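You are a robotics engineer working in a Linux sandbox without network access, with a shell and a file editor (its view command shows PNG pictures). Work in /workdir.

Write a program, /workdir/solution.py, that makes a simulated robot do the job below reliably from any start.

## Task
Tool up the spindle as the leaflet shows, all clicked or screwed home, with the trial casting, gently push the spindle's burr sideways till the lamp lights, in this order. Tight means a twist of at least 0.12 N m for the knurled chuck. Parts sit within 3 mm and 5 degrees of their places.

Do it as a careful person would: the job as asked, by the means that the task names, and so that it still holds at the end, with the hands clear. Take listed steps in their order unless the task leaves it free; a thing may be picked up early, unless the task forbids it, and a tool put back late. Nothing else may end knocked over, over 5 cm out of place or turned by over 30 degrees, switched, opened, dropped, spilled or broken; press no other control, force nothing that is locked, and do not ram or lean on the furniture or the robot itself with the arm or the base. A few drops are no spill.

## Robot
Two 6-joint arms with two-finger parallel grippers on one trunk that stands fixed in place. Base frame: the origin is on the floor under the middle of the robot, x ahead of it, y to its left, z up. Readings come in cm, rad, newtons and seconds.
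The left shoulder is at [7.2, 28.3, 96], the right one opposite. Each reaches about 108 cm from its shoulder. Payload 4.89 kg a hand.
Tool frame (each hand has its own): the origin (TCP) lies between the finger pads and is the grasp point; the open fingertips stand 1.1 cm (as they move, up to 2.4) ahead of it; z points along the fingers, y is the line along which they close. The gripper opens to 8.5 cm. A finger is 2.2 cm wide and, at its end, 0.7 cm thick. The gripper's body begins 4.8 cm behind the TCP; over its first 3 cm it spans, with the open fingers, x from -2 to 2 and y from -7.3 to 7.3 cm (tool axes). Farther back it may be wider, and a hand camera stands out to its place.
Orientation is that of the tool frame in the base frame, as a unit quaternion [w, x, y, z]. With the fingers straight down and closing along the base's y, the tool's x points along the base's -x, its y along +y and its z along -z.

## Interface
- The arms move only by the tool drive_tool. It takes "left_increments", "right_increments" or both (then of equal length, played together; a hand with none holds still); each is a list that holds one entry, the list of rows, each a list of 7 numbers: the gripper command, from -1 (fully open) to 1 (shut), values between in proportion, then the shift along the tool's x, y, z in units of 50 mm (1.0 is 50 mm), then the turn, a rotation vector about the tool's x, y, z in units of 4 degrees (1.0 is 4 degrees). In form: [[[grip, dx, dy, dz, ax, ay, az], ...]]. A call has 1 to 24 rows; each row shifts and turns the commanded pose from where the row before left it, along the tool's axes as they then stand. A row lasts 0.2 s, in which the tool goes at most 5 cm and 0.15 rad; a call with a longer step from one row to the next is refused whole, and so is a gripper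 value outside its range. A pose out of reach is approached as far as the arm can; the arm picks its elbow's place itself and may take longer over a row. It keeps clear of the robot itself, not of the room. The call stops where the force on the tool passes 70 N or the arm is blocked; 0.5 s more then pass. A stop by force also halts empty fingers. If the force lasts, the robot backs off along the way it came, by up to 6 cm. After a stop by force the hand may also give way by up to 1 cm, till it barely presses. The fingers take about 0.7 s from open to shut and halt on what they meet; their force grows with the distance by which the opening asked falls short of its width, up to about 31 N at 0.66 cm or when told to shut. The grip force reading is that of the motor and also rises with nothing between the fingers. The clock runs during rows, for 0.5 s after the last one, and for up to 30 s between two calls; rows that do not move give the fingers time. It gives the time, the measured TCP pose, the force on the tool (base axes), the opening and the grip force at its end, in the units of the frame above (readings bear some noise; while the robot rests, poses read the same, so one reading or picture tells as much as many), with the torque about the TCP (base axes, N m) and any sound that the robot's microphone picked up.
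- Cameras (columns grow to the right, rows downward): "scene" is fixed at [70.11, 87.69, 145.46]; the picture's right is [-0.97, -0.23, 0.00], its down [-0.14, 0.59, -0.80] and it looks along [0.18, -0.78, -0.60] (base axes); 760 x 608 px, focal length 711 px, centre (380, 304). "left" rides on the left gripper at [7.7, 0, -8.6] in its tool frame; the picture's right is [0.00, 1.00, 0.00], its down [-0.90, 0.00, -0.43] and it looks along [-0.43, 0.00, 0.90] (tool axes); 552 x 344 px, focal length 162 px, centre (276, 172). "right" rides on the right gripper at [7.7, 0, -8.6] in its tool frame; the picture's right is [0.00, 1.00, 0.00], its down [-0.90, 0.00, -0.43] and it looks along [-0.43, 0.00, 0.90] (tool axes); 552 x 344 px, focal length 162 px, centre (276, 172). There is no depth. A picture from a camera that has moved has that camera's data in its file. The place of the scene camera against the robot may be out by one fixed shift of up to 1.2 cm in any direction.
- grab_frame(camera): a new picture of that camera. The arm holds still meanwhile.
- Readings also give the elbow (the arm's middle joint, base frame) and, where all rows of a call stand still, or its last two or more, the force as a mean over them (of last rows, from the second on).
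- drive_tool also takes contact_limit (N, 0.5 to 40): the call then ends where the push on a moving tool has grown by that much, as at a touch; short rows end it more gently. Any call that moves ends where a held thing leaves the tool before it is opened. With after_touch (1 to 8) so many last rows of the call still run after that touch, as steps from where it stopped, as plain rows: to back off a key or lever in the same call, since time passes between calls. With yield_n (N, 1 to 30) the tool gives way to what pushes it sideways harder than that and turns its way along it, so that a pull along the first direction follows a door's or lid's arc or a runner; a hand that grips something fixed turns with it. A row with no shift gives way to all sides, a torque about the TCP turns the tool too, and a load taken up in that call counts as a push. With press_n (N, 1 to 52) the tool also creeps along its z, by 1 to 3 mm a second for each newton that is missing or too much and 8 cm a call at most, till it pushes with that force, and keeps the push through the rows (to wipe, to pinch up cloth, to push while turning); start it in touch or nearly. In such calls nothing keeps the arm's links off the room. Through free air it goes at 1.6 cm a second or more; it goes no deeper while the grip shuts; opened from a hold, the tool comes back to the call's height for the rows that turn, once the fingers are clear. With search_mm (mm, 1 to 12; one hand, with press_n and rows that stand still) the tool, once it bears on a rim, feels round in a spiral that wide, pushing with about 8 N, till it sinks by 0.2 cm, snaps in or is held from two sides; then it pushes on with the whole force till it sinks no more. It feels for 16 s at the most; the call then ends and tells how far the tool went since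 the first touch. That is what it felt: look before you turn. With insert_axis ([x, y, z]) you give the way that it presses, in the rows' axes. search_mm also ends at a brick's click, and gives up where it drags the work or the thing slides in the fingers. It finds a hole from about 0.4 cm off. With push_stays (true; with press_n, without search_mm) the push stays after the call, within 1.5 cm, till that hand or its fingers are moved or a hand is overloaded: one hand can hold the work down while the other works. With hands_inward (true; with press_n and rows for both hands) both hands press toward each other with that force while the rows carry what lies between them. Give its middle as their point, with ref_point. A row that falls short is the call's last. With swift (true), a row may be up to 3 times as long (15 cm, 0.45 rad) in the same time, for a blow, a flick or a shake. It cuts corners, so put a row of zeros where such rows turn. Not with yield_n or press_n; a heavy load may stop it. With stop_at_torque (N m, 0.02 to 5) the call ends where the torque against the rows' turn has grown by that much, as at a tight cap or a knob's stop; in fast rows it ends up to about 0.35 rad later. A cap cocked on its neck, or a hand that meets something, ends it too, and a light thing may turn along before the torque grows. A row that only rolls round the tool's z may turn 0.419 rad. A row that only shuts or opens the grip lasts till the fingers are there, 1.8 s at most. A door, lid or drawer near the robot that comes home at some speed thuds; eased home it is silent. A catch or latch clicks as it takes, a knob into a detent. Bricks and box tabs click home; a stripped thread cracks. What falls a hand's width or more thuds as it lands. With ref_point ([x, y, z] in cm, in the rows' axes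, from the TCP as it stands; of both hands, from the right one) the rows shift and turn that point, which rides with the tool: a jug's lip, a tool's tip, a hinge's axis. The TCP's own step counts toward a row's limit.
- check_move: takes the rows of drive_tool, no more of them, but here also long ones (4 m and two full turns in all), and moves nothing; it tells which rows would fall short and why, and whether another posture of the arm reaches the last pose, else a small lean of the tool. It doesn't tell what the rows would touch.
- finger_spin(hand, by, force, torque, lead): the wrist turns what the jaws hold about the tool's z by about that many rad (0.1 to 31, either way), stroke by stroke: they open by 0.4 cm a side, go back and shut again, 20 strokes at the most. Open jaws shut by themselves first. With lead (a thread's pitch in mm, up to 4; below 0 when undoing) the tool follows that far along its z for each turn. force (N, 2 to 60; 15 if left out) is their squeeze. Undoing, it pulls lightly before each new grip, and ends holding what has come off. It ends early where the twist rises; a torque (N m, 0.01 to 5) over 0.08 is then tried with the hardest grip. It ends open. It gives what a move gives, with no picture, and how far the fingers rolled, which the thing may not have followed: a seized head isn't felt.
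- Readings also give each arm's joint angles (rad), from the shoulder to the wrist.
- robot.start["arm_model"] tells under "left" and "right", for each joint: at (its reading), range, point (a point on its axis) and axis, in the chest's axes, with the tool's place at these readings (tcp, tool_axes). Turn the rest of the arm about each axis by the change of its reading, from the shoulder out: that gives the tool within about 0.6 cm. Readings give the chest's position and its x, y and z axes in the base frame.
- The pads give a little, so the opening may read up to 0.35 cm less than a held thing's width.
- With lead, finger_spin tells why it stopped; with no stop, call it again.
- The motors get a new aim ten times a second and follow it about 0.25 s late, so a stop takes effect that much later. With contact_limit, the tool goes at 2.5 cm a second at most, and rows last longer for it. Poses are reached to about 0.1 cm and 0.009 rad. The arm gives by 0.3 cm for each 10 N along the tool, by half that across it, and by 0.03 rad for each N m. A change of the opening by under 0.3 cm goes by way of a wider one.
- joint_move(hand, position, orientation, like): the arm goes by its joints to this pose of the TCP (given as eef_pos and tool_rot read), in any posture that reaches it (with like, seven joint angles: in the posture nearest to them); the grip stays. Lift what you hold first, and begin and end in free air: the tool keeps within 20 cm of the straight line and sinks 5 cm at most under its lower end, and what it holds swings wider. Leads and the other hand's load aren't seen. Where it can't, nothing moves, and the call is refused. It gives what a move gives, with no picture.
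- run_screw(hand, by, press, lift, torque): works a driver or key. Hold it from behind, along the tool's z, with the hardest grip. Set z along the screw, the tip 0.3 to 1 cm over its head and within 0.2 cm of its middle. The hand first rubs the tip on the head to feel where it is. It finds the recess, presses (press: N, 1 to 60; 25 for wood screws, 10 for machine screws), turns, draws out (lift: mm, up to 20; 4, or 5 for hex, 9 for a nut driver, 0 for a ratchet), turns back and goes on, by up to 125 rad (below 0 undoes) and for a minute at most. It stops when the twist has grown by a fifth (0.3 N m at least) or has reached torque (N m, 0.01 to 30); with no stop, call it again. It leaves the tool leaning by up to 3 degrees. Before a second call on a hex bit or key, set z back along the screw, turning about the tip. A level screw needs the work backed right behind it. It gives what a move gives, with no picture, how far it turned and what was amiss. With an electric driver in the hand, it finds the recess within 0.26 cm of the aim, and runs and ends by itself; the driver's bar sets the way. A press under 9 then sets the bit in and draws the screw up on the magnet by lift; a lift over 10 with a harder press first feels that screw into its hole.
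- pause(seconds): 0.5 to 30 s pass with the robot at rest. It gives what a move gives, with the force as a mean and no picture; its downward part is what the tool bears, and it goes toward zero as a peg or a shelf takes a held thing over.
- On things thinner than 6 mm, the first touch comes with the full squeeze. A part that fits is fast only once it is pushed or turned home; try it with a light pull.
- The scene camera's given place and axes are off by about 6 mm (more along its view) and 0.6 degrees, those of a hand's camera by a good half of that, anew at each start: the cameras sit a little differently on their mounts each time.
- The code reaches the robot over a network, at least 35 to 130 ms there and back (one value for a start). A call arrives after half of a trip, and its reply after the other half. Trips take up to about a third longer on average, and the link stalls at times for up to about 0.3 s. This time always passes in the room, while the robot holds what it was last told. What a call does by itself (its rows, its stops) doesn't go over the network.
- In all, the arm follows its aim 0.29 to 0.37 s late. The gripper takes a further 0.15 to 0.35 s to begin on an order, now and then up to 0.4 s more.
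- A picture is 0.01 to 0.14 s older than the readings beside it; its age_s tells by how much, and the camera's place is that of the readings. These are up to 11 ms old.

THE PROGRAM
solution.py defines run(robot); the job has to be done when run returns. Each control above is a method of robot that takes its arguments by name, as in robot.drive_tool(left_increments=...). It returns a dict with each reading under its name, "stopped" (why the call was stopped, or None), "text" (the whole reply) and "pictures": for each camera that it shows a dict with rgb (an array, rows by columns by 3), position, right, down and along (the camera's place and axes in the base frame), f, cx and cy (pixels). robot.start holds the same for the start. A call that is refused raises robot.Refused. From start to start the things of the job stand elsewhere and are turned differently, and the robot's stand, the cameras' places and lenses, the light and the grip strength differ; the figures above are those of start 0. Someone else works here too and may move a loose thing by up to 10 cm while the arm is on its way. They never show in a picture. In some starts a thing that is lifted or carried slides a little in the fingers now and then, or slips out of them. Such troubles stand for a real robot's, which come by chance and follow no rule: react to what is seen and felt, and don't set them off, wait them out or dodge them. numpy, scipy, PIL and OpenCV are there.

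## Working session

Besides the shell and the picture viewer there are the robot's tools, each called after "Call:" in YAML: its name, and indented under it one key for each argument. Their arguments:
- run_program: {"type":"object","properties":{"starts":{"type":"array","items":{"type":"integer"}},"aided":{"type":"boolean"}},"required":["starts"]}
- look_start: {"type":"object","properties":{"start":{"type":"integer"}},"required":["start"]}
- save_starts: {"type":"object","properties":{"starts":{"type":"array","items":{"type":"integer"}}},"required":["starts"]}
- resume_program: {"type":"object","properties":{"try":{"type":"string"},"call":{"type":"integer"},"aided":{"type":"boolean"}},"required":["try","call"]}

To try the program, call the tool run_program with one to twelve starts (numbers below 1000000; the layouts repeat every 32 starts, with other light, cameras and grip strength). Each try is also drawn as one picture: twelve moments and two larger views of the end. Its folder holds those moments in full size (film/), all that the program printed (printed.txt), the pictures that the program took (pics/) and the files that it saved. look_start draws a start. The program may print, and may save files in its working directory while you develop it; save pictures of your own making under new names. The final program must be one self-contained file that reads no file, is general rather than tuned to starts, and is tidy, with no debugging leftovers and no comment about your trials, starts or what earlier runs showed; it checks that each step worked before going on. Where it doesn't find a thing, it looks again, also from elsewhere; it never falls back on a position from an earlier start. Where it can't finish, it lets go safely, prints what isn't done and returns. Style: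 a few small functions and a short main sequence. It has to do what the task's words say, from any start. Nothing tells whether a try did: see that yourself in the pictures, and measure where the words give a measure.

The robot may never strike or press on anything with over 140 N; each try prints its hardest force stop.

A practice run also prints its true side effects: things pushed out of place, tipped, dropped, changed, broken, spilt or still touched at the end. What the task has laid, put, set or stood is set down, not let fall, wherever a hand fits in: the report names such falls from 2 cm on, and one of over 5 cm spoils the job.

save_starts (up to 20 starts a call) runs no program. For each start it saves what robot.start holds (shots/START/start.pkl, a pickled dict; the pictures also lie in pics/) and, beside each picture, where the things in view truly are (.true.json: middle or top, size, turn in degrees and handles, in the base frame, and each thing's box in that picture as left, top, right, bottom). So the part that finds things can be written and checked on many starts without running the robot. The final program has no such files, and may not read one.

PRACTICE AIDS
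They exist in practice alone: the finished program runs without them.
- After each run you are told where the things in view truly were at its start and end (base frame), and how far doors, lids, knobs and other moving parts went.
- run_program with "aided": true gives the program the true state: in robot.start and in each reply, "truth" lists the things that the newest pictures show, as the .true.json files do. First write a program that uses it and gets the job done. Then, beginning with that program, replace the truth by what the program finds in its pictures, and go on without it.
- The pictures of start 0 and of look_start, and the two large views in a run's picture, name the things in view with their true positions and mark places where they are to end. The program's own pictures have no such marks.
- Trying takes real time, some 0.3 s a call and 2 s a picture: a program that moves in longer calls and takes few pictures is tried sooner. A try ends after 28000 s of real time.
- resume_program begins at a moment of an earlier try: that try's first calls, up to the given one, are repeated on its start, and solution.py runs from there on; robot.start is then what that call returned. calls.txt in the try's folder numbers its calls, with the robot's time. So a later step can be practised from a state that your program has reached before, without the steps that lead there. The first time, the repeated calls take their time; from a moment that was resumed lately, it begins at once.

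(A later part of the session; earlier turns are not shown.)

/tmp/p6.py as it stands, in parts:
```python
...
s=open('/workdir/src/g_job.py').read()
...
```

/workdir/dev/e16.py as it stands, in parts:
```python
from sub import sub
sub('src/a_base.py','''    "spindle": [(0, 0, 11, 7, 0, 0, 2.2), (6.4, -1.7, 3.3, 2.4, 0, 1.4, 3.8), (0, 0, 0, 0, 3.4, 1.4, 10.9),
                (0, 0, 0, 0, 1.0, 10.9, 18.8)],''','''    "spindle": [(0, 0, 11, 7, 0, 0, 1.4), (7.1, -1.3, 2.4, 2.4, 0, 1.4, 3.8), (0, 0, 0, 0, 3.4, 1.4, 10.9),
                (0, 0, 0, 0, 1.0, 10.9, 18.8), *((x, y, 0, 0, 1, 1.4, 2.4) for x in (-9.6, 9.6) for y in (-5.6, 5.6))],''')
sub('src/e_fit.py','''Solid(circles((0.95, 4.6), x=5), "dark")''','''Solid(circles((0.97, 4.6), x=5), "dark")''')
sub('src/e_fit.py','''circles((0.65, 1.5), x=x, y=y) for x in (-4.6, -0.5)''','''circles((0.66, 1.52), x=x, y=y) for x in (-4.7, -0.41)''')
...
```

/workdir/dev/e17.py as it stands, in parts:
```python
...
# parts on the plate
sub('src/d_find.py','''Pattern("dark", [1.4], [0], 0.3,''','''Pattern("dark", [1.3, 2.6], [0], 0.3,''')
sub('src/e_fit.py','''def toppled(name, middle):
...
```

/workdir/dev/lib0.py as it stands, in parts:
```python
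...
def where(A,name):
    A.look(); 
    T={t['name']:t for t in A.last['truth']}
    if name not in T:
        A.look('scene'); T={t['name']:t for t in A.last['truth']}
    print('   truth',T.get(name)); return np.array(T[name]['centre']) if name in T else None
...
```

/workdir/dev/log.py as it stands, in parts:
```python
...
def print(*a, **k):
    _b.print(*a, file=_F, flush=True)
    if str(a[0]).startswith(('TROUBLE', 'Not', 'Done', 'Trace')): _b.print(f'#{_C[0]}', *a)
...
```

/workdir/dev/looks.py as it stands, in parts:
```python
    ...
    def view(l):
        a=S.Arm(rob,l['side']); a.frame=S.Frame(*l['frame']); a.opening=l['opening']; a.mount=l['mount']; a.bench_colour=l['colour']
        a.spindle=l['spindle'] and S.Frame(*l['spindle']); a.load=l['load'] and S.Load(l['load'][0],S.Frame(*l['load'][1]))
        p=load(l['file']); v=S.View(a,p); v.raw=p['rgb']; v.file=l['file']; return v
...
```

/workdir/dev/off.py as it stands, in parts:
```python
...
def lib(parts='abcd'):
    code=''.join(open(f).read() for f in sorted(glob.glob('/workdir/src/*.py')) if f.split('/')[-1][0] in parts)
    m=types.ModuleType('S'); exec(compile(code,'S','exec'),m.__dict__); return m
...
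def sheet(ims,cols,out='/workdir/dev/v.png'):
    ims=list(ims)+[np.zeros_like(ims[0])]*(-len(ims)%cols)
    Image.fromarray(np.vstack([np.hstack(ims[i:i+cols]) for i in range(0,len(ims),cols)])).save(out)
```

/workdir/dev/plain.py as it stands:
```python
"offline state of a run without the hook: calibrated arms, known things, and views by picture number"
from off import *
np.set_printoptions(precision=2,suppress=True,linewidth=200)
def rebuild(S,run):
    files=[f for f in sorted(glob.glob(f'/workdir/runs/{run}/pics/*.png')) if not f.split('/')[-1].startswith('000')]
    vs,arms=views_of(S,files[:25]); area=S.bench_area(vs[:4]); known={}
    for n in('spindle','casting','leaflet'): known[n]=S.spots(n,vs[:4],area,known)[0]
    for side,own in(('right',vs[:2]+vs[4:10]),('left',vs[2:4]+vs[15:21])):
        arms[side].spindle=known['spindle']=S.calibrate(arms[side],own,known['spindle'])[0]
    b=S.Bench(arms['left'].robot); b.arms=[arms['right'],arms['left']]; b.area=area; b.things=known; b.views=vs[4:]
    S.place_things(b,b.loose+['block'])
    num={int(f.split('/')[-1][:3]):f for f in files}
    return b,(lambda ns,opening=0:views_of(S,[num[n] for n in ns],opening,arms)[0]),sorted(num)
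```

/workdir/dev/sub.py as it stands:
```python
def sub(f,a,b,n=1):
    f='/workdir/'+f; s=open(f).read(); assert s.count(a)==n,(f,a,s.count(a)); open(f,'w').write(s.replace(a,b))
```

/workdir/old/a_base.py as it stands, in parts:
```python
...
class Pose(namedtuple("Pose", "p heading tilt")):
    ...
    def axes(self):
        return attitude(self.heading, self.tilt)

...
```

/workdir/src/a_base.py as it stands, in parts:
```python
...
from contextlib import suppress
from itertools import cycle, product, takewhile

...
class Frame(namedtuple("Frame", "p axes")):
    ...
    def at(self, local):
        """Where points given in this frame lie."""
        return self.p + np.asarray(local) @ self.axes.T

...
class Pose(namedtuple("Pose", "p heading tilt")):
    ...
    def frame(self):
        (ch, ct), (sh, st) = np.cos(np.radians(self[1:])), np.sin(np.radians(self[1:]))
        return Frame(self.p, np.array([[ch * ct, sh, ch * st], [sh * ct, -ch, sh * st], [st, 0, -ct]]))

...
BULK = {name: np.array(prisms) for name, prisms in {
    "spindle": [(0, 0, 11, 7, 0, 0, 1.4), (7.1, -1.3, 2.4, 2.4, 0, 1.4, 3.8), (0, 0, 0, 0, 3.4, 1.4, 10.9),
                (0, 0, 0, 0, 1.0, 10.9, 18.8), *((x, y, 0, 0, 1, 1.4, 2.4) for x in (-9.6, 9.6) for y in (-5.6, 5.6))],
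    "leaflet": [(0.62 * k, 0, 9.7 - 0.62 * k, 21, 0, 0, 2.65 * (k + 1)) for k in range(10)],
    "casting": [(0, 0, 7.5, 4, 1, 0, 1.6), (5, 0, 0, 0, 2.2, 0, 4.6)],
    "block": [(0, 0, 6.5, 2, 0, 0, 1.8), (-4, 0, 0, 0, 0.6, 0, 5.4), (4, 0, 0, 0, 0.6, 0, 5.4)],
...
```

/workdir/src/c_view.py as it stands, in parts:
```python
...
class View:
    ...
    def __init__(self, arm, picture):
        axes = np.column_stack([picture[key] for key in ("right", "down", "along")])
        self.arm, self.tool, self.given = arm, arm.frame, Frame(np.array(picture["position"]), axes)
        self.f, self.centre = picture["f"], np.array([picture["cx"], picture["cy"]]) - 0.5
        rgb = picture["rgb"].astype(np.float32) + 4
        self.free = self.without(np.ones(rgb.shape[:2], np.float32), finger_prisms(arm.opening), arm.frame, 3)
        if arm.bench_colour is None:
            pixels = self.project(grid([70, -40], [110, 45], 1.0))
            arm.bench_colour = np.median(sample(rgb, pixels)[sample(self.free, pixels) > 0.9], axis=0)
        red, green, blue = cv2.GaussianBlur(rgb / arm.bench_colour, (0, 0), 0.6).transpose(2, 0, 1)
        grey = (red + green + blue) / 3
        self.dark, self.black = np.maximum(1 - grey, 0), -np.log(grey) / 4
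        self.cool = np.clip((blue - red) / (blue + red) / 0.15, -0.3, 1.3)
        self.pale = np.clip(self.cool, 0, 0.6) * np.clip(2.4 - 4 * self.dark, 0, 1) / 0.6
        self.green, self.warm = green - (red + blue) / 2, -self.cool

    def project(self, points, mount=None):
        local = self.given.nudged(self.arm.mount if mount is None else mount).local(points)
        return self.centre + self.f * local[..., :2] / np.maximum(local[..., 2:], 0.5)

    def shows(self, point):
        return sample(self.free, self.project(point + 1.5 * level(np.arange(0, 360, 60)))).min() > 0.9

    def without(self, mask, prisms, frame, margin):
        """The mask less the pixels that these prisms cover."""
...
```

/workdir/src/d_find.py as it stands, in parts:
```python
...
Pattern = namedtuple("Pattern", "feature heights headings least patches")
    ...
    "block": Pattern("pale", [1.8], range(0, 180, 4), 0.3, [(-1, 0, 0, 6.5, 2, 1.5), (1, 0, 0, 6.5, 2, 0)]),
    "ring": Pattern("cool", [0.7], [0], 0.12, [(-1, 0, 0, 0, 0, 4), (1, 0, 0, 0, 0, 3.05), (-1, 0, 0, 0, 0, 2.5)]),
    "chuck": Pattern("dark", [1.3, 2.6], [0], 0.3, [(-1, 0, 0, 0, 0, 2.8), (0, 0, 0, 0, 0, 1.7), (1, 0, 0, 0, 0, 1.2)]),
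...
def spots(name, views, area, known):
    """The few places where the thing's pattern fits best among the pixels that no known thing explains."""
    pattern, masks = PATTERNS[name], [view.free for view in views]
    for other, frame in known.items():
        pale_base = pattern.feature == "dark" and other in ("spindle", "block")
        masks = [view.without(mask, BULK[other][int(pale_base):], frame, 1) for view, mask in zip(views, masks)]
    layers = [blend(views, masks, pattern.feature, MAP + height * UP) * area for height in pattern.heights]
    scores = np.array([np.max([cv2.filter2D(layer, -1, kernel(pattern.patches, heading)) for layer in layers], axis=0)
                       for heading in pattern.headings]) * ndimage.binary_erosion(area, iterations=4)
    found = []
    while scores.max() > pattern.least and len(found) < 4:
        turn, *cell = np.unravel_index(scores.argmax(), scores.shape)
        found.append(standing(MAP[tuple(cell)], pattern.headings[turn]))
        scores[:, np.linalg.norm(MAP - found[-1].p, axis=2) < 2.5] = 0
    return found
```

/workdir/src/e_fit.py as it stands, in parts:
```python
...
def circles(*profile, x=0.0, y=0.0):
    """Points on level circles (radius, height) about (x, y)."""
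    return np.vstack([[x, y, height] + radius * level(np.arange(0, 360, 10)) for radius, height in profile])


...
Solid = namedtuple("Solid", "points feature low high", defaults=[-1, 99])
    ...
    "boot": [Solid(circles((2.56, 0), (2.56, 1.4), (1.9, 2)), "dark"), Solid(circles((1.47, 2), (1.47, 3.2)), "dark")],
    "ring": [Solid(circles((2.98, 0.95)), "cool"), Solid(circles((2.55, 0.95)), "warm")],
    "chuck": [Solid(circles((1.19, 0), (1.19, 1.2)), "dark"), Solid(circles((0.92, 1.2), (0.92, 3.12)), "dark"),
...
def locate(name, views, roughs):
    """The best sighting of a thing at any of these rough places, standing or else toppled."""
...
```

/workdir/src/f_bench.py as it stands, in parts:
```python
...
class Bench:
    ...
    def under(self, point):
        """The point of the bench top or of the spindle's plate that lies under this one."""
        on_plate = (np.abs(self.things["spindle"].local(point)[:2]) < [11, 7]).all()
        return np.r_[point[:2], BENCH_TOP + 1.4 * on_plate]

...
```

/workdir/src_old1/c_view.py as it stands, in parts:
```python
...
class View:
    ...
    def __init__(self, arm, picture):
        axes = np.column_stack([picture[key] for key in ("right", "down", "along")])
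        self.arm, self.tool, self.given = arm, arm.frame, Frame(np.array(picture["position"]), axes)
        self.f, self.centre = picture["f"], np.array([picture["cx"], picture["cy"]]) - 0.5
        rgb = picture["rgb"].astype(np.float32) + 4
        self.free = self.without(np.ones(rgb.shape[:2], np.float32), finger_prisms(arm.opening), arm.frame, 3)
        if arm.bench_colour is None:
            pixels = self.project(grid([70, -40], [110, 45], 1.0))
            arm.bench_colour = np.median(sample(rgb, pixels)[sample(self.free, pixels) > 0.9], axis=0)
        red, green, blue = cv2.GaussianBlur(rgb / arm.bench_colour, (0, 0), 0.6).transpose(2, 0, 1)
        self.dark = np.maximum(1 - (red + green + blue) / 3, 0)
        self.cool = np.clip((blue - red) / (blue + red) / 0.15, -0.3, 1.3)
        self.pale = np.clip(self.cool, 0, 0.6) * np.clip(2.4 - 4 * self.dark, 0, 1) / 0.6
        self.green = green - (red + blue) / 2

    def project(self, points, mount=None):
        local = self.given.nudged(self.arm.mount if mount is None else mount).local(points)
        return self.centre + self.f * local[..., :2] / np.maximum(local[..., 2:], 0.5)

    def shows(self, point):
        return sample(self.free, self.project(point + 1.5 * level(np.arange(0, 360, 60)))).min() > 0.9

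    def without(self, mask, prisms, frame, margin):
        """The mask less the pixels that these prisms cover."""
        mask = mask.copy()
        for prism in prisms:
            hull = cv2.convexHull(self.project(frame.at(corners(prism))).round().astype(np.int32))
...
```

View /workdir/dev/v.png

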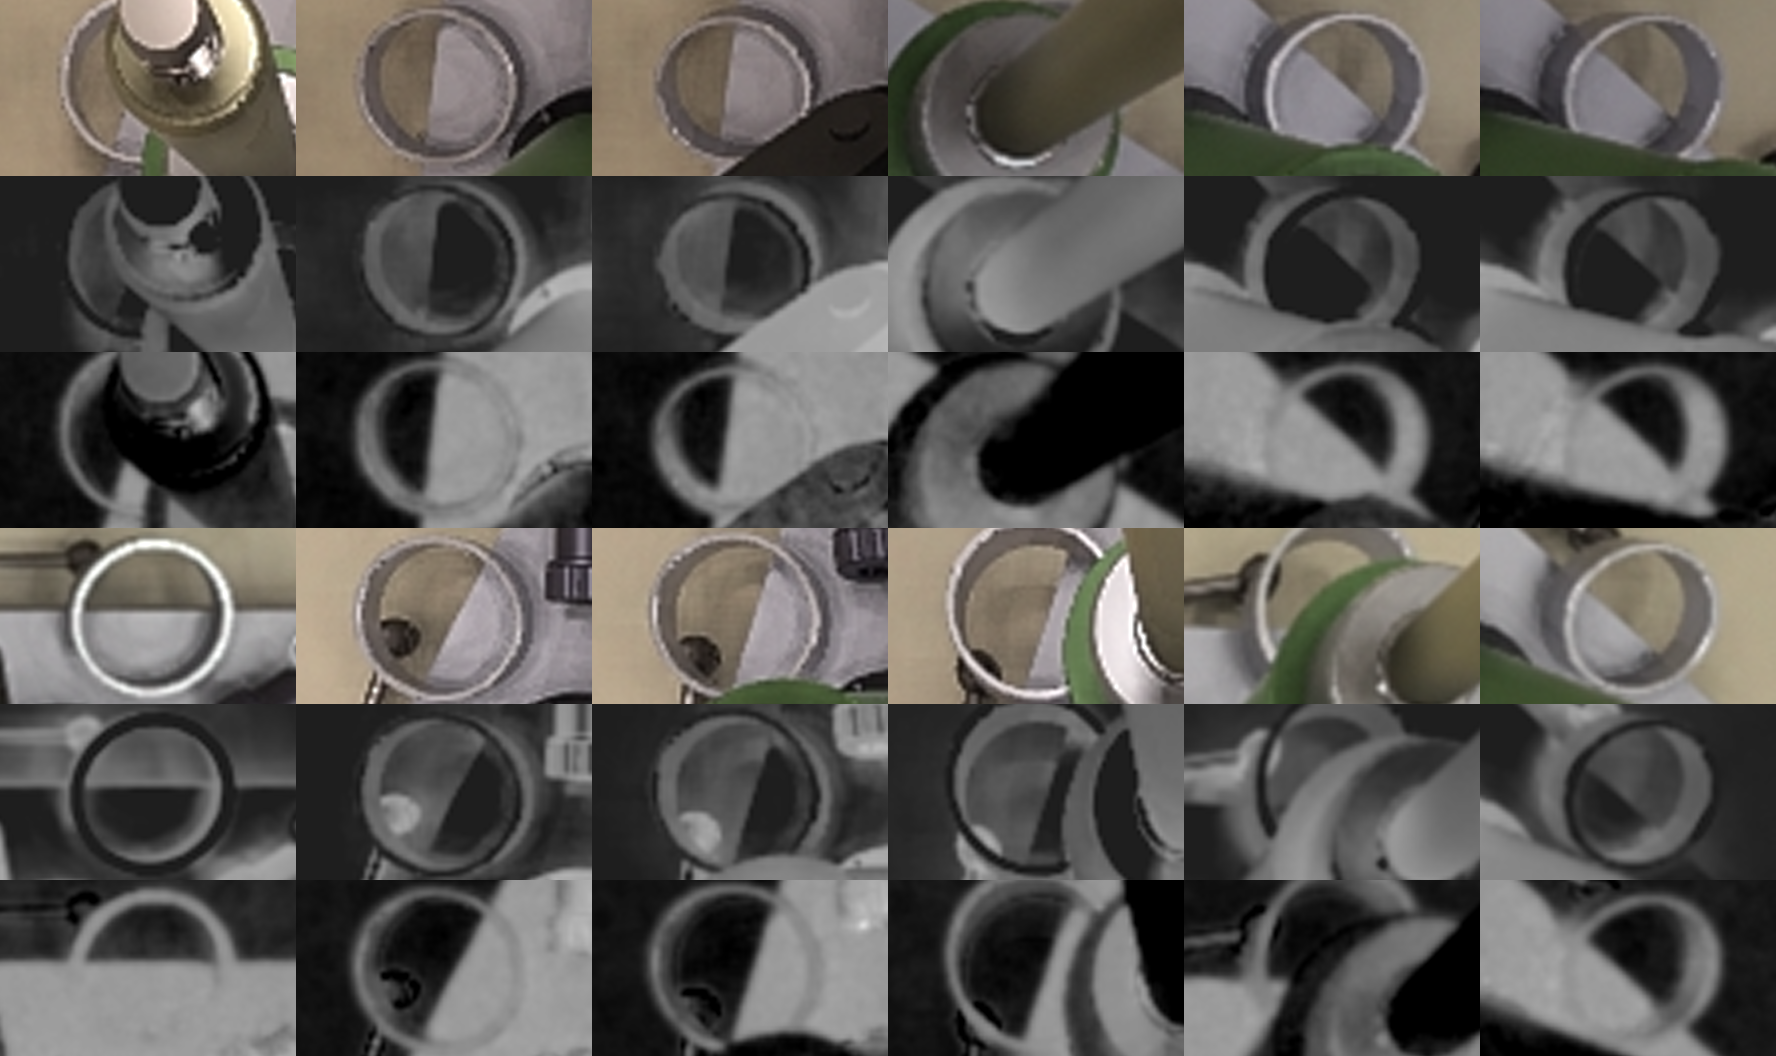

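```bash
cd /workdir; grep -h -B1 "is not where it was" runs/0[3-6]*/log.txt | grep " fit " | awk '{$1="";print}' | cut -c1-70 | sort -k4 -n | tr -s ' ' | paste - - | column -t -s$'\t' | head -50
cat > /tmp/p8.py <<'EOF'
import sys; sys.path.insert(0,'/workdir/dev')
from sub import sub
sub('src/a_base.py','from itertools','from functools import cached_property\nfrom itertools')
sub('src/c_view.py','''        self.green, self.warm = green - (red + blue) / 2, -self.cool
''','''        self.green = green - (red + blue) / 2

    @cached_property
    def rim(self):
        """The ring shows by its colour against the bench top, but only by its bright top against the steel plate."""
        bright = ndimage.black_tophat(self.black, 9) / 0.06
        off_plate = self.without(np.ones_like(self.free), BULK["spindle"][:1], self.arm.spindle, 2)
        return np.where(off_plate, self.cool, np.minimum(bright, 1))

    @cached_property
    def bore(self):
        return -self.rim
''')
sub('src/d_find.py','''    "ring": Pattern("cool", [0.7], [0], 0.12, [(-1, 0, 0, 0, 0, 4), (1, 0, 0, 0, 0, 3.05), (-1, 0, 0, 0, 0, 2.5)]),''','''    "ring": Pattern("rim", [0.7, 2.4], [0], 0.12, [(-1, 0, 0, 0, 0, 4), (1, 0, 0, 0, 0, 3.05), (-1, 0, 0, 0, 0, 2.5)]),''')
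sub('src/d_find.py','''        pale_base = pattern.feature == "dark" and other in ("spindle", "block")
        masks = [view.without(mask, BULK[other][int(pale_base):], frame, 1) for view, mask in zip(views, masks)]
''','''        shows_on_base = (pattern.feature, other) in (("dark", "spindle"), ("dark", "block"), ("rim", "spindle"))
        masks = [view.without(mask, BULK[other][int(shows_on_base):], frame, 1) for view, mask in zip(views, masks)]
''')
sub('src/e_fit.py','''Solid(circles((2.98, 0.95)), "cool"), Solid(circles((2.55, 0.95)), "warm")''','''Solid(circles((2.98, 0.95)), "rim"), Solid(circles((2.55, 0.95)), "bore")''')
EOF
cp -r src src_old8; python3 /tmp/p8.py; awk 'length>120{print FILENAME": "FNR": "length}' src/*.py; cd dev; cat > t38.py <<'EOF'
from plain import *
S=lib('abcdefg'); ims=[]
for run,p in(('061_start12',[86.3,0.5,75.9]),('061_start3',[87,-5,76])):
    b,views,nums=rebuild(S,run); print('first',b.things['ring'].p)
    for g in range(4):
        vs=views(nums[-9*(g+1):][:9]); known={n:f for n,f in b.things.items() if n in('spindle','casting','leaflet','boot','block')}
        r=[s._replace(p=b.under(s.p)) for s in S.spots('ring',vs,b.area,known)]; s=S.locate('ring',vs,r); print([x.p for x in r],round(s.share,2),s.frame and (s.frame.at(0.55*S.UP)-p,s.frame.axes[:,2]))
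    vs=[v for v in views(nums[-18:]) if v.shows(np.array(p))]; vs.sort(key=lambda v:np.linalg.norm(v.given.p-p))
    for v in vs[:6]:
        c=v.project(np.array(p)); z=2; M=np.array([[z,0,-(c[0]-74)*z],[0,z,-(c[1]-60)*z]],float)
        ims.append(cv2.warpAffine(np.dstack([np.clip(v.rim*170+30,0,255).astype('u1')]*3),M,(296,240),flags=cv2.INTER_CUBIC))
sheet(ims,6)
EOF
python3 t38.py
```

```text
first [ 75.08 -25.62  74.  ]
[array([86.25,  0.5 , 75.4 ]), array([74.75, 11.25, 75.4 ]), array([78.25, -5.25, 75.4 ]), array([89.5, -6. , 74. ])] 0.58 (array([ 0.07, -0.14,  0.05]), array([0., 0., 1.]))
[array([86.25,  0.5 , 75.4 ]), array([80.5,  2. , 75.4]), array([74.75, 10.75, 75.4 ]), array([111.5, -54.5,  74. ])] 0.5 (array([-0.01, -0.15,  0.05]), array([0., 0., 1.]))
[array([86.5,  0.5, 75.4]), array([ 78.25, -10.  ,  74.  ]), array([80.75,  1.25, 75.4 ]), array([78.25, -5.5 , 75.4 ])] 0.5 (array([ 0.06, -0.12,  0.05]), array([0., 0., 1.]))
[array([86.25,  0.5 , 75.4 ]), array([80.5,  1.5, 75.4]), array([78.25, -5.25, 75.4 ]), array([74.75, 10.75, 75.4 ])] 0.64 (array([ 0.04, -0.15,  0.05]), array([0., 0., 1.]))
first [ 86.93 -45.59  74.  ]
[array([87. , -5. , 75.4]), array([74.75,  6.  , 75.4 ]), array([ 78. , -10. ,  75.4]), array([ 81.5 , -11.25,  75.4 ])] 0.59 (array([ 0.03, -0.06, -0.05]), array([0., 0., 1.]))
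[array([87. , -5. , 75.4]), array([ 78.75, -10.25,  75.4 ]), array([80.25, -3.25, 75.4 ]), array([ 76.25, -15.  ,  74.  ])] 0.57 (array([ 0.01, -0.04, -0.05]), array([0., 0., 1.]))
[array([87. , -5. , 75.4]), array([75. ,  6. , 75.4]), array([ 78. , -10. ,  75.4]), array([ 80.5, -10. ,  75.4])] 0.38 (array([-0.06,  0.07, -0.05]), array([0., 0., 1.]))
[array([87. , -5. , 75.4]), array([74.75,  5.75, 75.4 ]), array([ 81.25, -11.  ,  75.4 ]), array([86.75, -9.75, 75.4 ])] 0.5 (array([-0.01,  0.03, -0.05]), array([0., 0., 1.]))bash: column: command not found
```

View /workdir/dev/v.png

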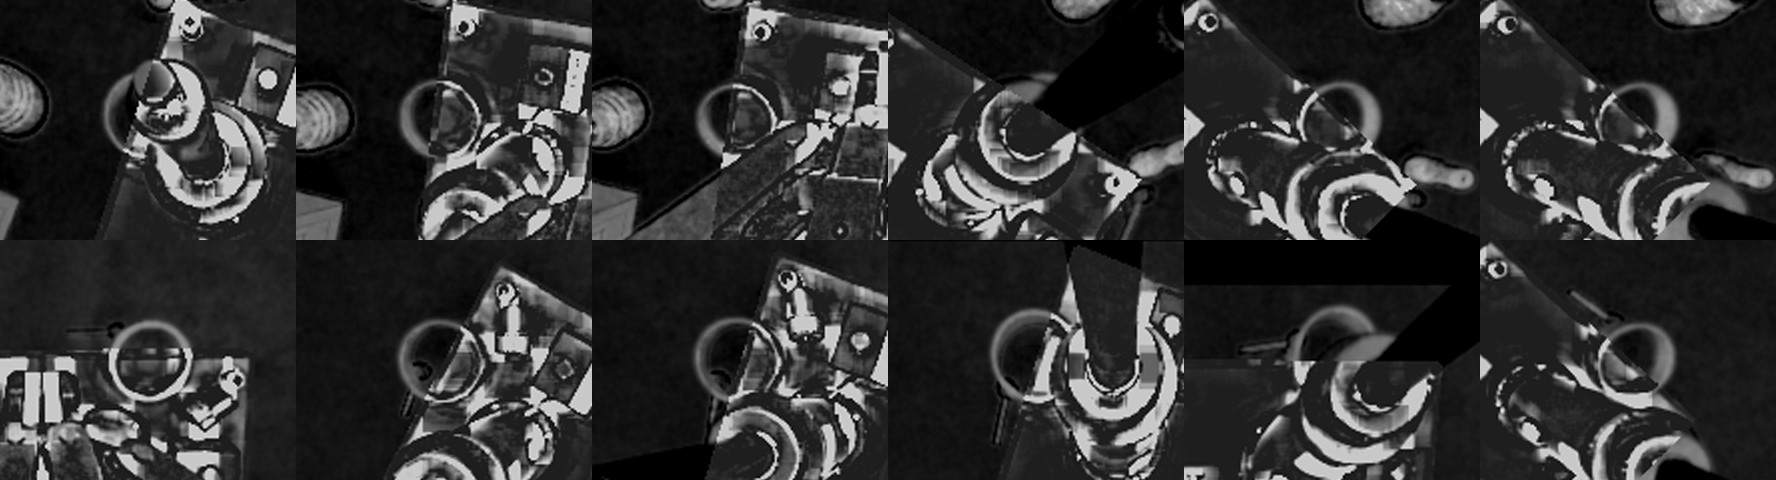

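```bash
cd /workdir; ls; wc -l src/*.py; ls runs | tail -30; diff -r src src_old8
```

```text
dev
old
pics
runs
shots
solution.py
src
src_old1
src_old2
src_old3
src_old4
src_old5
src_old6
src_old7
src_old8
start0
x8.py
  182 src/a_base.py
  105 src/b_arm.py
   61 src/c_view.py
   69 src/d_find.py
  147 src/e_fit.py
  176 src/f_bench.py
  507 src/g_job.py
 1247 total
055_start19
055_start5
055_start6
055_start7
056_start1
056_start13
056_start22
056_start5
057_start144
057_start145
057_start146
057_start147
057_start148
057_start149
057_start150
057_start151
057_start152
057_start153
057_start154
057_start155
058_start147
058_start151
059_start151
060_start19
060_start26
060_start4
060_start9
061_start12
061_start20
061_start3
diff -r src/a_base.py src_old8/a_base.py
10d9
< from functools import cached_property
diff -r src/c_view.py src_old8/c_view.py
34,45c34
<         self.green = green - (red + blue) / 2
< 
<     @cached_property
<     def rim(self):
<         """The ring shows by its colour against the bench top, but only by its bright top against the steel plate."""
<         bright = ndimage.black_tophat(self.black, 9) / 0.06
<         off_plate = self.without(np.ones_like(self.free), BULK["spindle"][:1], self.arm.spindle, 2)
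<         return np.where(off_plate, self.cool, np.minimum(bright, 1))
< 
<     @cached_property
<     def bore(self):
<         return -self.rim
---
>         self.green, self.warm = green - (red + blue) / 2, -self.cool
diff -r src/d_find.py src_old8/d_find.py
20c20
<     "ring": Pattern("rim", [0.7, 2.4], [0], 0.12, [(-1, 0, 0, 0, 0, 4), (1, 0, 0, 0, 0, 3.05), (-1, 0, 0, 0, 0, 2.5)]),
---
>     "ring": Pattern("cool", [0.7], [0], 0.12, [(-1, 0, 0, 0, 0, 4), (1, 0, 0, 0, 0, 3.05), (-1, 0, 0, 0, 0, 2.5)]),
59,60c59,60
<         shows_on_base = (pattern.feature, other) in (("dark", "spindle"), ("dark", "block"), ("rim", "spindle"))
<         masks = [view.without(mask, BULK[other][int(shows_on_base):], frame, 1) for view, mask in zip(views, masks)]
---
>         pale_base = pattern.feature == "dark" and other in ("spindle", "block")
>         masks = [view.without(mask, BULK[other][int(pale_base):], frame, 1) for view, mask in zip(views, masks)]
diff -r src/e_fit.py src_old8/e_fit.py
21c21
<     "ring": [Solid(circles((2.98, 0.95)), "rim"), Solid(circles((2.55, 0.95)), "bore")],
---
>     "ring": [Solid(circles((2.98, 0.95)), "cool"), Solid(circles((2.55, 0.95)), "warm")],
```

```bash
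cd /workdir; cat src/a_base.py src/b_arm.py src/c_view.py
```

```text
"""Tool up the floating spindle (boot, ring, chuck, burr) and try it with the casting.

The hand cameras find the things by fitting their outlines; the parts are seated by feel, and each step is checked by
its click, its twist or the lamp. The main sequence is in run(), at the end.

Lengths are in cm, forces in N, headings and tilts in degrees.
"""
from collections import namedtuple
from contextlib import suppress
from functools import cached_property
from itertools import cycle, product, takewhile

import cv2
import numpy as np
from scipy import ndimage
from scipy.optimize import least_squares
from scipy.spatial.transform import Rotation

UP = np.array([0.0, 0.0, 1.0])
BENCH_TOP = 74.0
HEADINGS = range(-180, 180, 10)
ATTEMPTS = 10


class Trouble(Exception):
    """A step did not work."""


# ---------------------------------------------------------------- geometry

def unit(v):
    return v / np.linalg.norm(v, axis=-1, keepdims=True)


def level(heading):
    """The horizontal unit vector with this heading."""
    h = np.radians(heading)
    return np.stack([np.cos(h), np.sin(h), 0 * h], axis=-1)


def bearing(v):
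    """The heading of a vector."""
    return np.degrees(np.arctan2(v[1], v[0]))


def wrap(angle):
    """The same angle, between -180 and 180."""
    return (angle + 180) % 360 - 180


def nearest_to(heading, headings=HEADINGS):
    """The headings, those nearest to this one first."""
    return sorted(headings, key=lambda other: abs(wrap(other - heading)))


def turned(rotvec):
    return Rotation.from_rotvec(rotvec).as_matrix()


class Frame(namedtuple("Frame", "p axes")):
    """Where a thing is: its origin, and its axes as columns."""

    def at(self, local):
        """Where points given in this frame lie."""
        return self.p + np.asarray(local) @ self.axes.T

    def local(self, points):
        """Points as seen from this frame."""
        return (points - self.p) @ self.axes

    def carry(self, inner):
        """Where a frame given in this one lies."""
        return Frame(self.at(inner.p), self.axes @ inner.axes)

    def relative(self, outer):
        """Another frame as seen from this one."""
        return Frame(self.local(outer.p), self.axes.T @ outer.axes)

    def inverse(self):
        return self.relative(standing(0 * UP))

    def nudged(self, step):
        """Shifted along and turned about its own axes."""
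        return self.carry(Frame(step[:3], turned(step[3:6])))


def standing(p, heading=0.0):
    """The frame of an upright thing with its foot at this point."""
    return Frame(np.asarray(p, float), turned(np.radians(heading) * UP))


class Pose(namedtuple("Pose", "p heading tilt")):
    """A pose of the TCP with level jaws: the camera is on the heading's side, and the fingers lean that way."""

    @property
    def frame(self):
        (ch, ct), (sh, st) = np.cos(np.radians(self[1:])), np.sin(np.radians(self[1:]))
        return Frame(self.p, np.array([[ch * ct, sh, ch * st], [sh * ct, -ch, sh * st], [st, 0, -ct]]))

    def shifted(self, by):
        return self._replace(p=self.p + by)

    def at_height(self, z):
        return self.shifted((z - self.p[2]) * UP)


def pose_of(frame):
    p, axes = frame
    heading = bearing(np.cross(UP, axes[:, 1]))
    return Pose(p, heading, np.degrees(np.arctan2(axes[:, 2] @ level(heading), -axes[2, 2])))


def line(start, goal, long_way=False, step=4.0):
    """The poses from start to goal, each one row from the last."""
    turn, lean = wrap(goal.heading - start.heading), goal.tilt - start.tilt
    turn -= np.copysign(360, turn) * long_way
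    count = int(max(np.linalg.norm(goal.p - start.p) / step, np.hypot(turn, lean) / 7.5)) + 1
    return [Pose(start.p + s * (goal.p - start.p), start.heading + s * turn, start.tilt + s * lean)
            for s in np.arange(1, count + 1) / count]


# ---------------------------------------------------------------- shapes

# Each thing as rounded prisms over its foot: x, y, half length, half width, radius, bottom, top.
BULK = {name: np.array(prisms) for name, prisms in {
    "spindle": [(0, 0, 11, 7, 0, 0, 1.4), (7.1, -1.3, 2.4, 2.4, 0, 1.4, 3.8), (0, 0, 0, 0, 3.4, 1.4, 10.9),
                (0, 0, 0, 0, 1.0, 10.9, 18.8), *((x, y, 0, 0, 1, 1.4, 2.4) for x in (-9.6, 9.6) for y in (-5.6, 5.6))],
    "leaflet": [(0.62 * k, 0, 9.7 - 0.62 * k, 21, 0, 0, 2.65 * (k + 1)) for k in range(10)],
    "casting": [(0, 0, 7.5, 4, 1, 0, 1.6), (5, 0, 0, 0, 2.2, 0, 4.6)],
    "block": [(0, 0, 6.5, 2, 0, 0, 1.8), (-4, 0, 0, 0, 0.6, 0, 5.4), (4, 0, 0, 0, 0.6, 0, 5.4)],
    "boot": [(0, 0, 0, 0, 2.6, 0, 1.8), (0, 0, 0, 0, 2.0, 0, 3.2)],
    "ring": [(0, 0, 0, 0, 2.95, 0, 1.1)],
    "chuck": [(0, 0, 0, 0, 1.2, 0, 3.2)],
    "burr": [(0, 0, 0, 0, 0.3, 0, 3.2), (0, 0, 0, 0, 0.8, 3.2, 4.75)],
}.items()}


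def distance(prisms, points):
    """From points to the nearest of the prisms."""
    points = points[..., None, :]
    side = np.linalg.norm(np.maximum(np.abs(points[..., :2] - prisms[:, :2]) - prisms[:, 2:4], 0), axis=-1)
    over = np.maximum(points[..., 2] - prisms[:, 6], prisms[:, 5] - points[..., 2])
    return np.hypot(np.maximum(side - prisms[:, 4], 0), np.maximum(over, 0)).min(axis=-1)


def corners(prism):
    """Points around the prism's bottom and top."""
    x, y, length, width, radius, *heights = prism
    around = level(np.arange(15, 360, 30))
    outline = [x, y, 0] + np.sign(around) * [length, width, 0] + around * radius
    return np.vstack([outline + z * UP for z in heights])


def spheres(prisms, frame):
    """Spheres that fill the prisms, as x, y, z, radius."""
    return np.array([(*frame.at([x + i * length, y + j * width, z]), radius)
                     for x, y, length, width, radius, *heights in prisms for z in heights
                     for i in np.linspace(-1, 1, int(length) + 1) for j in np.linspace(-1, 1, int(width) + 1)])


def finger_reach(opening):
    """How far the fingertips stand ahead of the TCP."""
    return np.sqrt(5.7 ** 2 - (opening / 2 - 0.63) ** 2) - 3.3


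def finger_prisms(opening):
    """The fingers and their links in the tool's frame."""
    half, tip = opening / 2, finger_reach(opening)
    one = np.array([(0, half + 0.4, 1.1, 0.4, 0, tip - 1.5, tip), (0, half + 0.9, 1.1, 0.9, 0, tip - 4, tip - 1.5),
                    (0, half + 1.4, 1.5, 1.7, 0, tip - 6.2, tip - 4), (0, half / 2 + 2.9, 1.9, 3, 0, -8.5, tip - 6.2)])
    return np.vstack([one, one * [1, -1, 1, 1, 1, 1, 1], (0, 0, 2, 3.4, 0, -8.5, -5.6)])


def hand_spheres(opening):
    """The fingertips, the fingers' links, and the hand's body and camera in the tool's frame, as x, y, z, radius."""
    half, tip = opening / 2, finger_reach(opening)
    tips = [(x, half + 0.45, tip - back, 0.55) for back in (0.5, 1.4) for x in (-0.6, 0.6)]
    tips += [(0, half + 0.9, tip - 2.8, 1.2)]
    links = [(0, half + 1.4, tip - 5, 1.7), (0, half / 2 + 3, -7.3, 2.3), (0, 1.2, -7.1, 2.3)]
    body = [(0, 0, -11.5, 4.5), (0, 0, -16, 4.8), (0, 0, -20, 5.2), (-4.7, 0, -10.3, 2.5), (-4.7, 0, -12.7, 2.5),
            (8, 0, -9.8, 2.8), (5, 0, -12, 2)]
    return *(np.vstack([one, np.multiply(one, [1, -1, 1, 1])]) for one in (tips, links)), np.array(body)


# ---------------------------------------------------------------- the arms

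Links = namedtuple("Links", "elbow end inner outer roll excess")


class Arm:
    """One arm: its latest readings, its reach and its basic moves."""

    UPPER, FORE, OFFSET, WRIST, HAND = 42.5, 39.2, 13.4, 10.0, 24.2
    ROLL_LIMIT = 168

    def __init__(self, robot, side):
        self.robot, self.side = robot, side
        self.inward = 1 if side == "right" else -1
        self.base = np.add(robot.start["chest position"], robot.start["arm_model"][side]["point"][0])
        self.rest = Pose(np.array([48.0, -50.0 * self.inward, 112.0]), 180, 0)
        self.grip, self.load = 1.0, None
        self.clicked = self.popped = False
        # Learnt from the pictures: the error of the camera's place, and the bench top and the spindle as it sees them.
        self.mount, self.bench_colour, self.spindle = np.zeros(6), None, None
        self.read(robot.start)

    def read(self, reply):
        w, x, y, z = reply[self.side + "_tool_rot"]
        self.frame = Frame(np.array(reply[self.side + "_eef_pos"]), Rotation.from_quat([x, y, z, w]).as_matrix())
        # Wherever the arm stands, it must be able to move on: near a limit, that limit gives way a little.
        self.allowed_excess = max(self.links(self.frame).excess + 1, 0)
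        self.opening = reply[self.side + "_grip_width"]
        self.stopped = reply["stopped"]
        heard = " ".join(line for line in reply["text"].splitlines() if line.startswith("heard"))
        self.clicked |= "snap" in heard
        self.popped |= "pop" in heard
        return reply

    @property
    def pose(self):
        return pose_of(self.frame)

    def links(self, tool):
        """The elbow, the forearm's end, the wrist's two joints, the hand's roll and the excess over the limits."""
        x, y, z = tool.axes.T
        outer = tool.p - self.HAND * z
        reach = outer - self.base
        swing = bearing(reach) - self.inward * np.degrees(np.arcsin(self.OFFSET / np.hypot(*reach[:2])))
        across = level(swing + 90)
        link = unit(np.cross(z, across))
        inner = outer - self.WRIST * link
        end = inner - self.inward * self.OFFSET * across
        span = np.linalg.norm(end - self.base)
        roll = bearing([-link @ x, link @ y])
        stretch = span - (self.UPPER + self.FORE - 0.8)
        excess = max(abs(roll) - self.ROLL_LIMIT, 10 * stretch, 30 - span, 100 * (abs(z @ across) - 0.9))
        along = (self.UPPER ** 2 - self.FORE ** 2 + span ** 2) / (2 * span)
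        way = (end - self.base) / span
        elbow = self.base + along * way + np.sqrt(max(self.UPPER ** 2 - along ** 2, 0)) * np.cross(way, across)
        return Links(elbow, end, inner, outer, roll, excess)

    def roll_between(self, start, goal):
        """How far the last joint turns from one pose to the other."""
        return abs(self.links(start.frame).roll - self.links(goal.frame).roll)

    def above(self, pose, height):
        """The pose raised to this height, or as far as the arm reaches."""
        raised = line(pose, pose.at_height(max(height, pose.p[2])), step=2)
        return [pose, *takewhile(lambda pose: self.links(pose.frame).excess < self.allowed_excess, raised)][-1]

    def call(self, control, **arguments):
        try:
            return self.read(getattr(self.robot, control)(**arguments))
        except self.robot.Refused as refusal:
            raise Trouble(f"the robot refused a move ({refusal})") from refusal

    def drive(self, rows, **how):
        for first in range(0, len(rows), 24):
            self.call("drive_tool", **{self.side + "_increments": [rows[first:first + 24]]}, **how)
            if self.stopped:
                break

    def follow(self, poses, **how):
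        """Go through these poses, one to a row."""
        frames = [self.frame] + [pose.frame for pose in poses]
        steps = [a.relative(b) for a, b in zip(frames, frames[1:])]
        self.drive([np.r_[self.grip, p / 5, Rotation.from_matrix(axes).as_rotvec(degrees=True) / 4].tolist()
                    for p, axes in steps], **how)

    def hold_still(self, rows=1, **how):
        self.drive([[self.grip] + [0.0] * 6] * rows, **how)

    def press(self, force, way, rows, **how):
        """Creep this way until the push has reached the force."""
        self.hold_still(rows, press_n=force, insert_axis=(way @ self.frame.axes).tolist(), **how)

    def jaws(self, opening):
        self.grip = float(np.clip(1 - opening / 4.25, -1, 1))
        self.hold_still()

    def settle(self, pose):
        """A short and exact move through free air."""
        x, y, z, w = Rotation.from_matrix(pose.frame.axes).as_quat().tolist()
        self.call("joint_move", hand=self.side, position=pose.p.tolist(), orientation=[w, x, y, z])

    def look(self):
        return View(self, self.robot.grab_frame(camera=self.side)["pictures"][self.side])


# ---------------------------------------------------------------- pictures

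def sample(image, pixels):
    """The image's values at these pixels, interpolated."""
    flat = pixels.reshape(-1, pixels.shape[-2], 2).astype(np.float32)
    return cv2.remap(image, flat, None, cv2.INTER_LINEAR).reshape(pixels.shape[:-1] + image.shape[2:])


def grid(low, high, cell):
    """Evenly spaced points at the bench top's height."""
    x, y = np.meshgrid(*(np.arange(a, b, cell) for a, b in zip(low, high)), indexing="ij")
    return np.dstack([x, y, np.full_like(x, BENCH_TOP)])


class View:
    """A picture from a hand's camera, as colour features relative to the bench top; free masks out the fingers."""

    def __init__(self, arm, picture):
        axes = np.column_stack([picture[key] for key in ("right", "down", "along")])
        self.arm, self.tool, self.given = arm, arm.frame, Frame(np.array(picture["position"]), axes)
        self.f, self.centre = picture["f"], np.array([picture["cx"], picture["cy"]]) - 0.5
        rgb = picture["rgb"].astype(np.float32) + 4
        self.free = self.without(np.ones(rgb.shape[:2], np.float32), finger_prisms(arm.opening), arm.frame, 3)
        if arm.bench_colour is None:
            pixels = self.project(grid([70, -40], [110, 45], 1.0))
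            arm.bench_colour = np.median(sample(rgb, pixels)[sample(self.free, pixels) > 0.9], axis=0)
        red, green, blue = cv2.GaussianBlur(rgb / arm.bench_colour, (0, 0), 0.6).transpose(2, 0, 1)
        grey = (red + green + blue) / 3
        self.dark, self.black = np.maximum(1 - grey, 0), -np.log(grey) / 4
        self.cool = np.clip((blue - red) / (blue + red) / 0.15, -0.3, 1.3)
        self.pale = np.clip(self.cool, 0, 0.6) * np.clip(2.4 - 4 * self.dark, 0, 1) / 0.6
        self.green = green - (red + blue) / 2

    @cached_property
    def rim(self):
        """The ring shows by its colour against the bench top, but only by its bright top against the steel plate."""
        bright = ndimage.black_tophat(self.black, 9) / 0.06
        off_plate = self.without(np.ones_like(self.free), BULK["spindle"][:1], self.arm.spindle, 2)
        return np.where(off_plate, self.cool, np.minimum(bright, 1))

    @cached_property
    def bore(self):
        return -self.rim

    def project(self, points, mount=None):
        local = self.given.nudged(self.arm.mount if mount is None else mount).local(points)
        return self.centre + self.f * local[..., :2] / np.maximum(local[..., 2:], 0.5)

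    def shows(self, point):
        return sample(self.free, self.project(point + 1.5 * level(np.arange(0, 360, 60)))).min() > 0.9

    def without(self, mask, prisms, frame, margin):
        """The mask less the pixels that these prisms cover."""
        mask = mask.copy()
        for prism in prisms:
            hull = cv2.convexHull(self.project(frame.at(corners(prism))).round().astype(np.int32))
            cv2.fillConvexPoly(mask, hull, 0)
            cv2.polylines(mask, [hull], True, 0, 2 * margin)
        return mask
```

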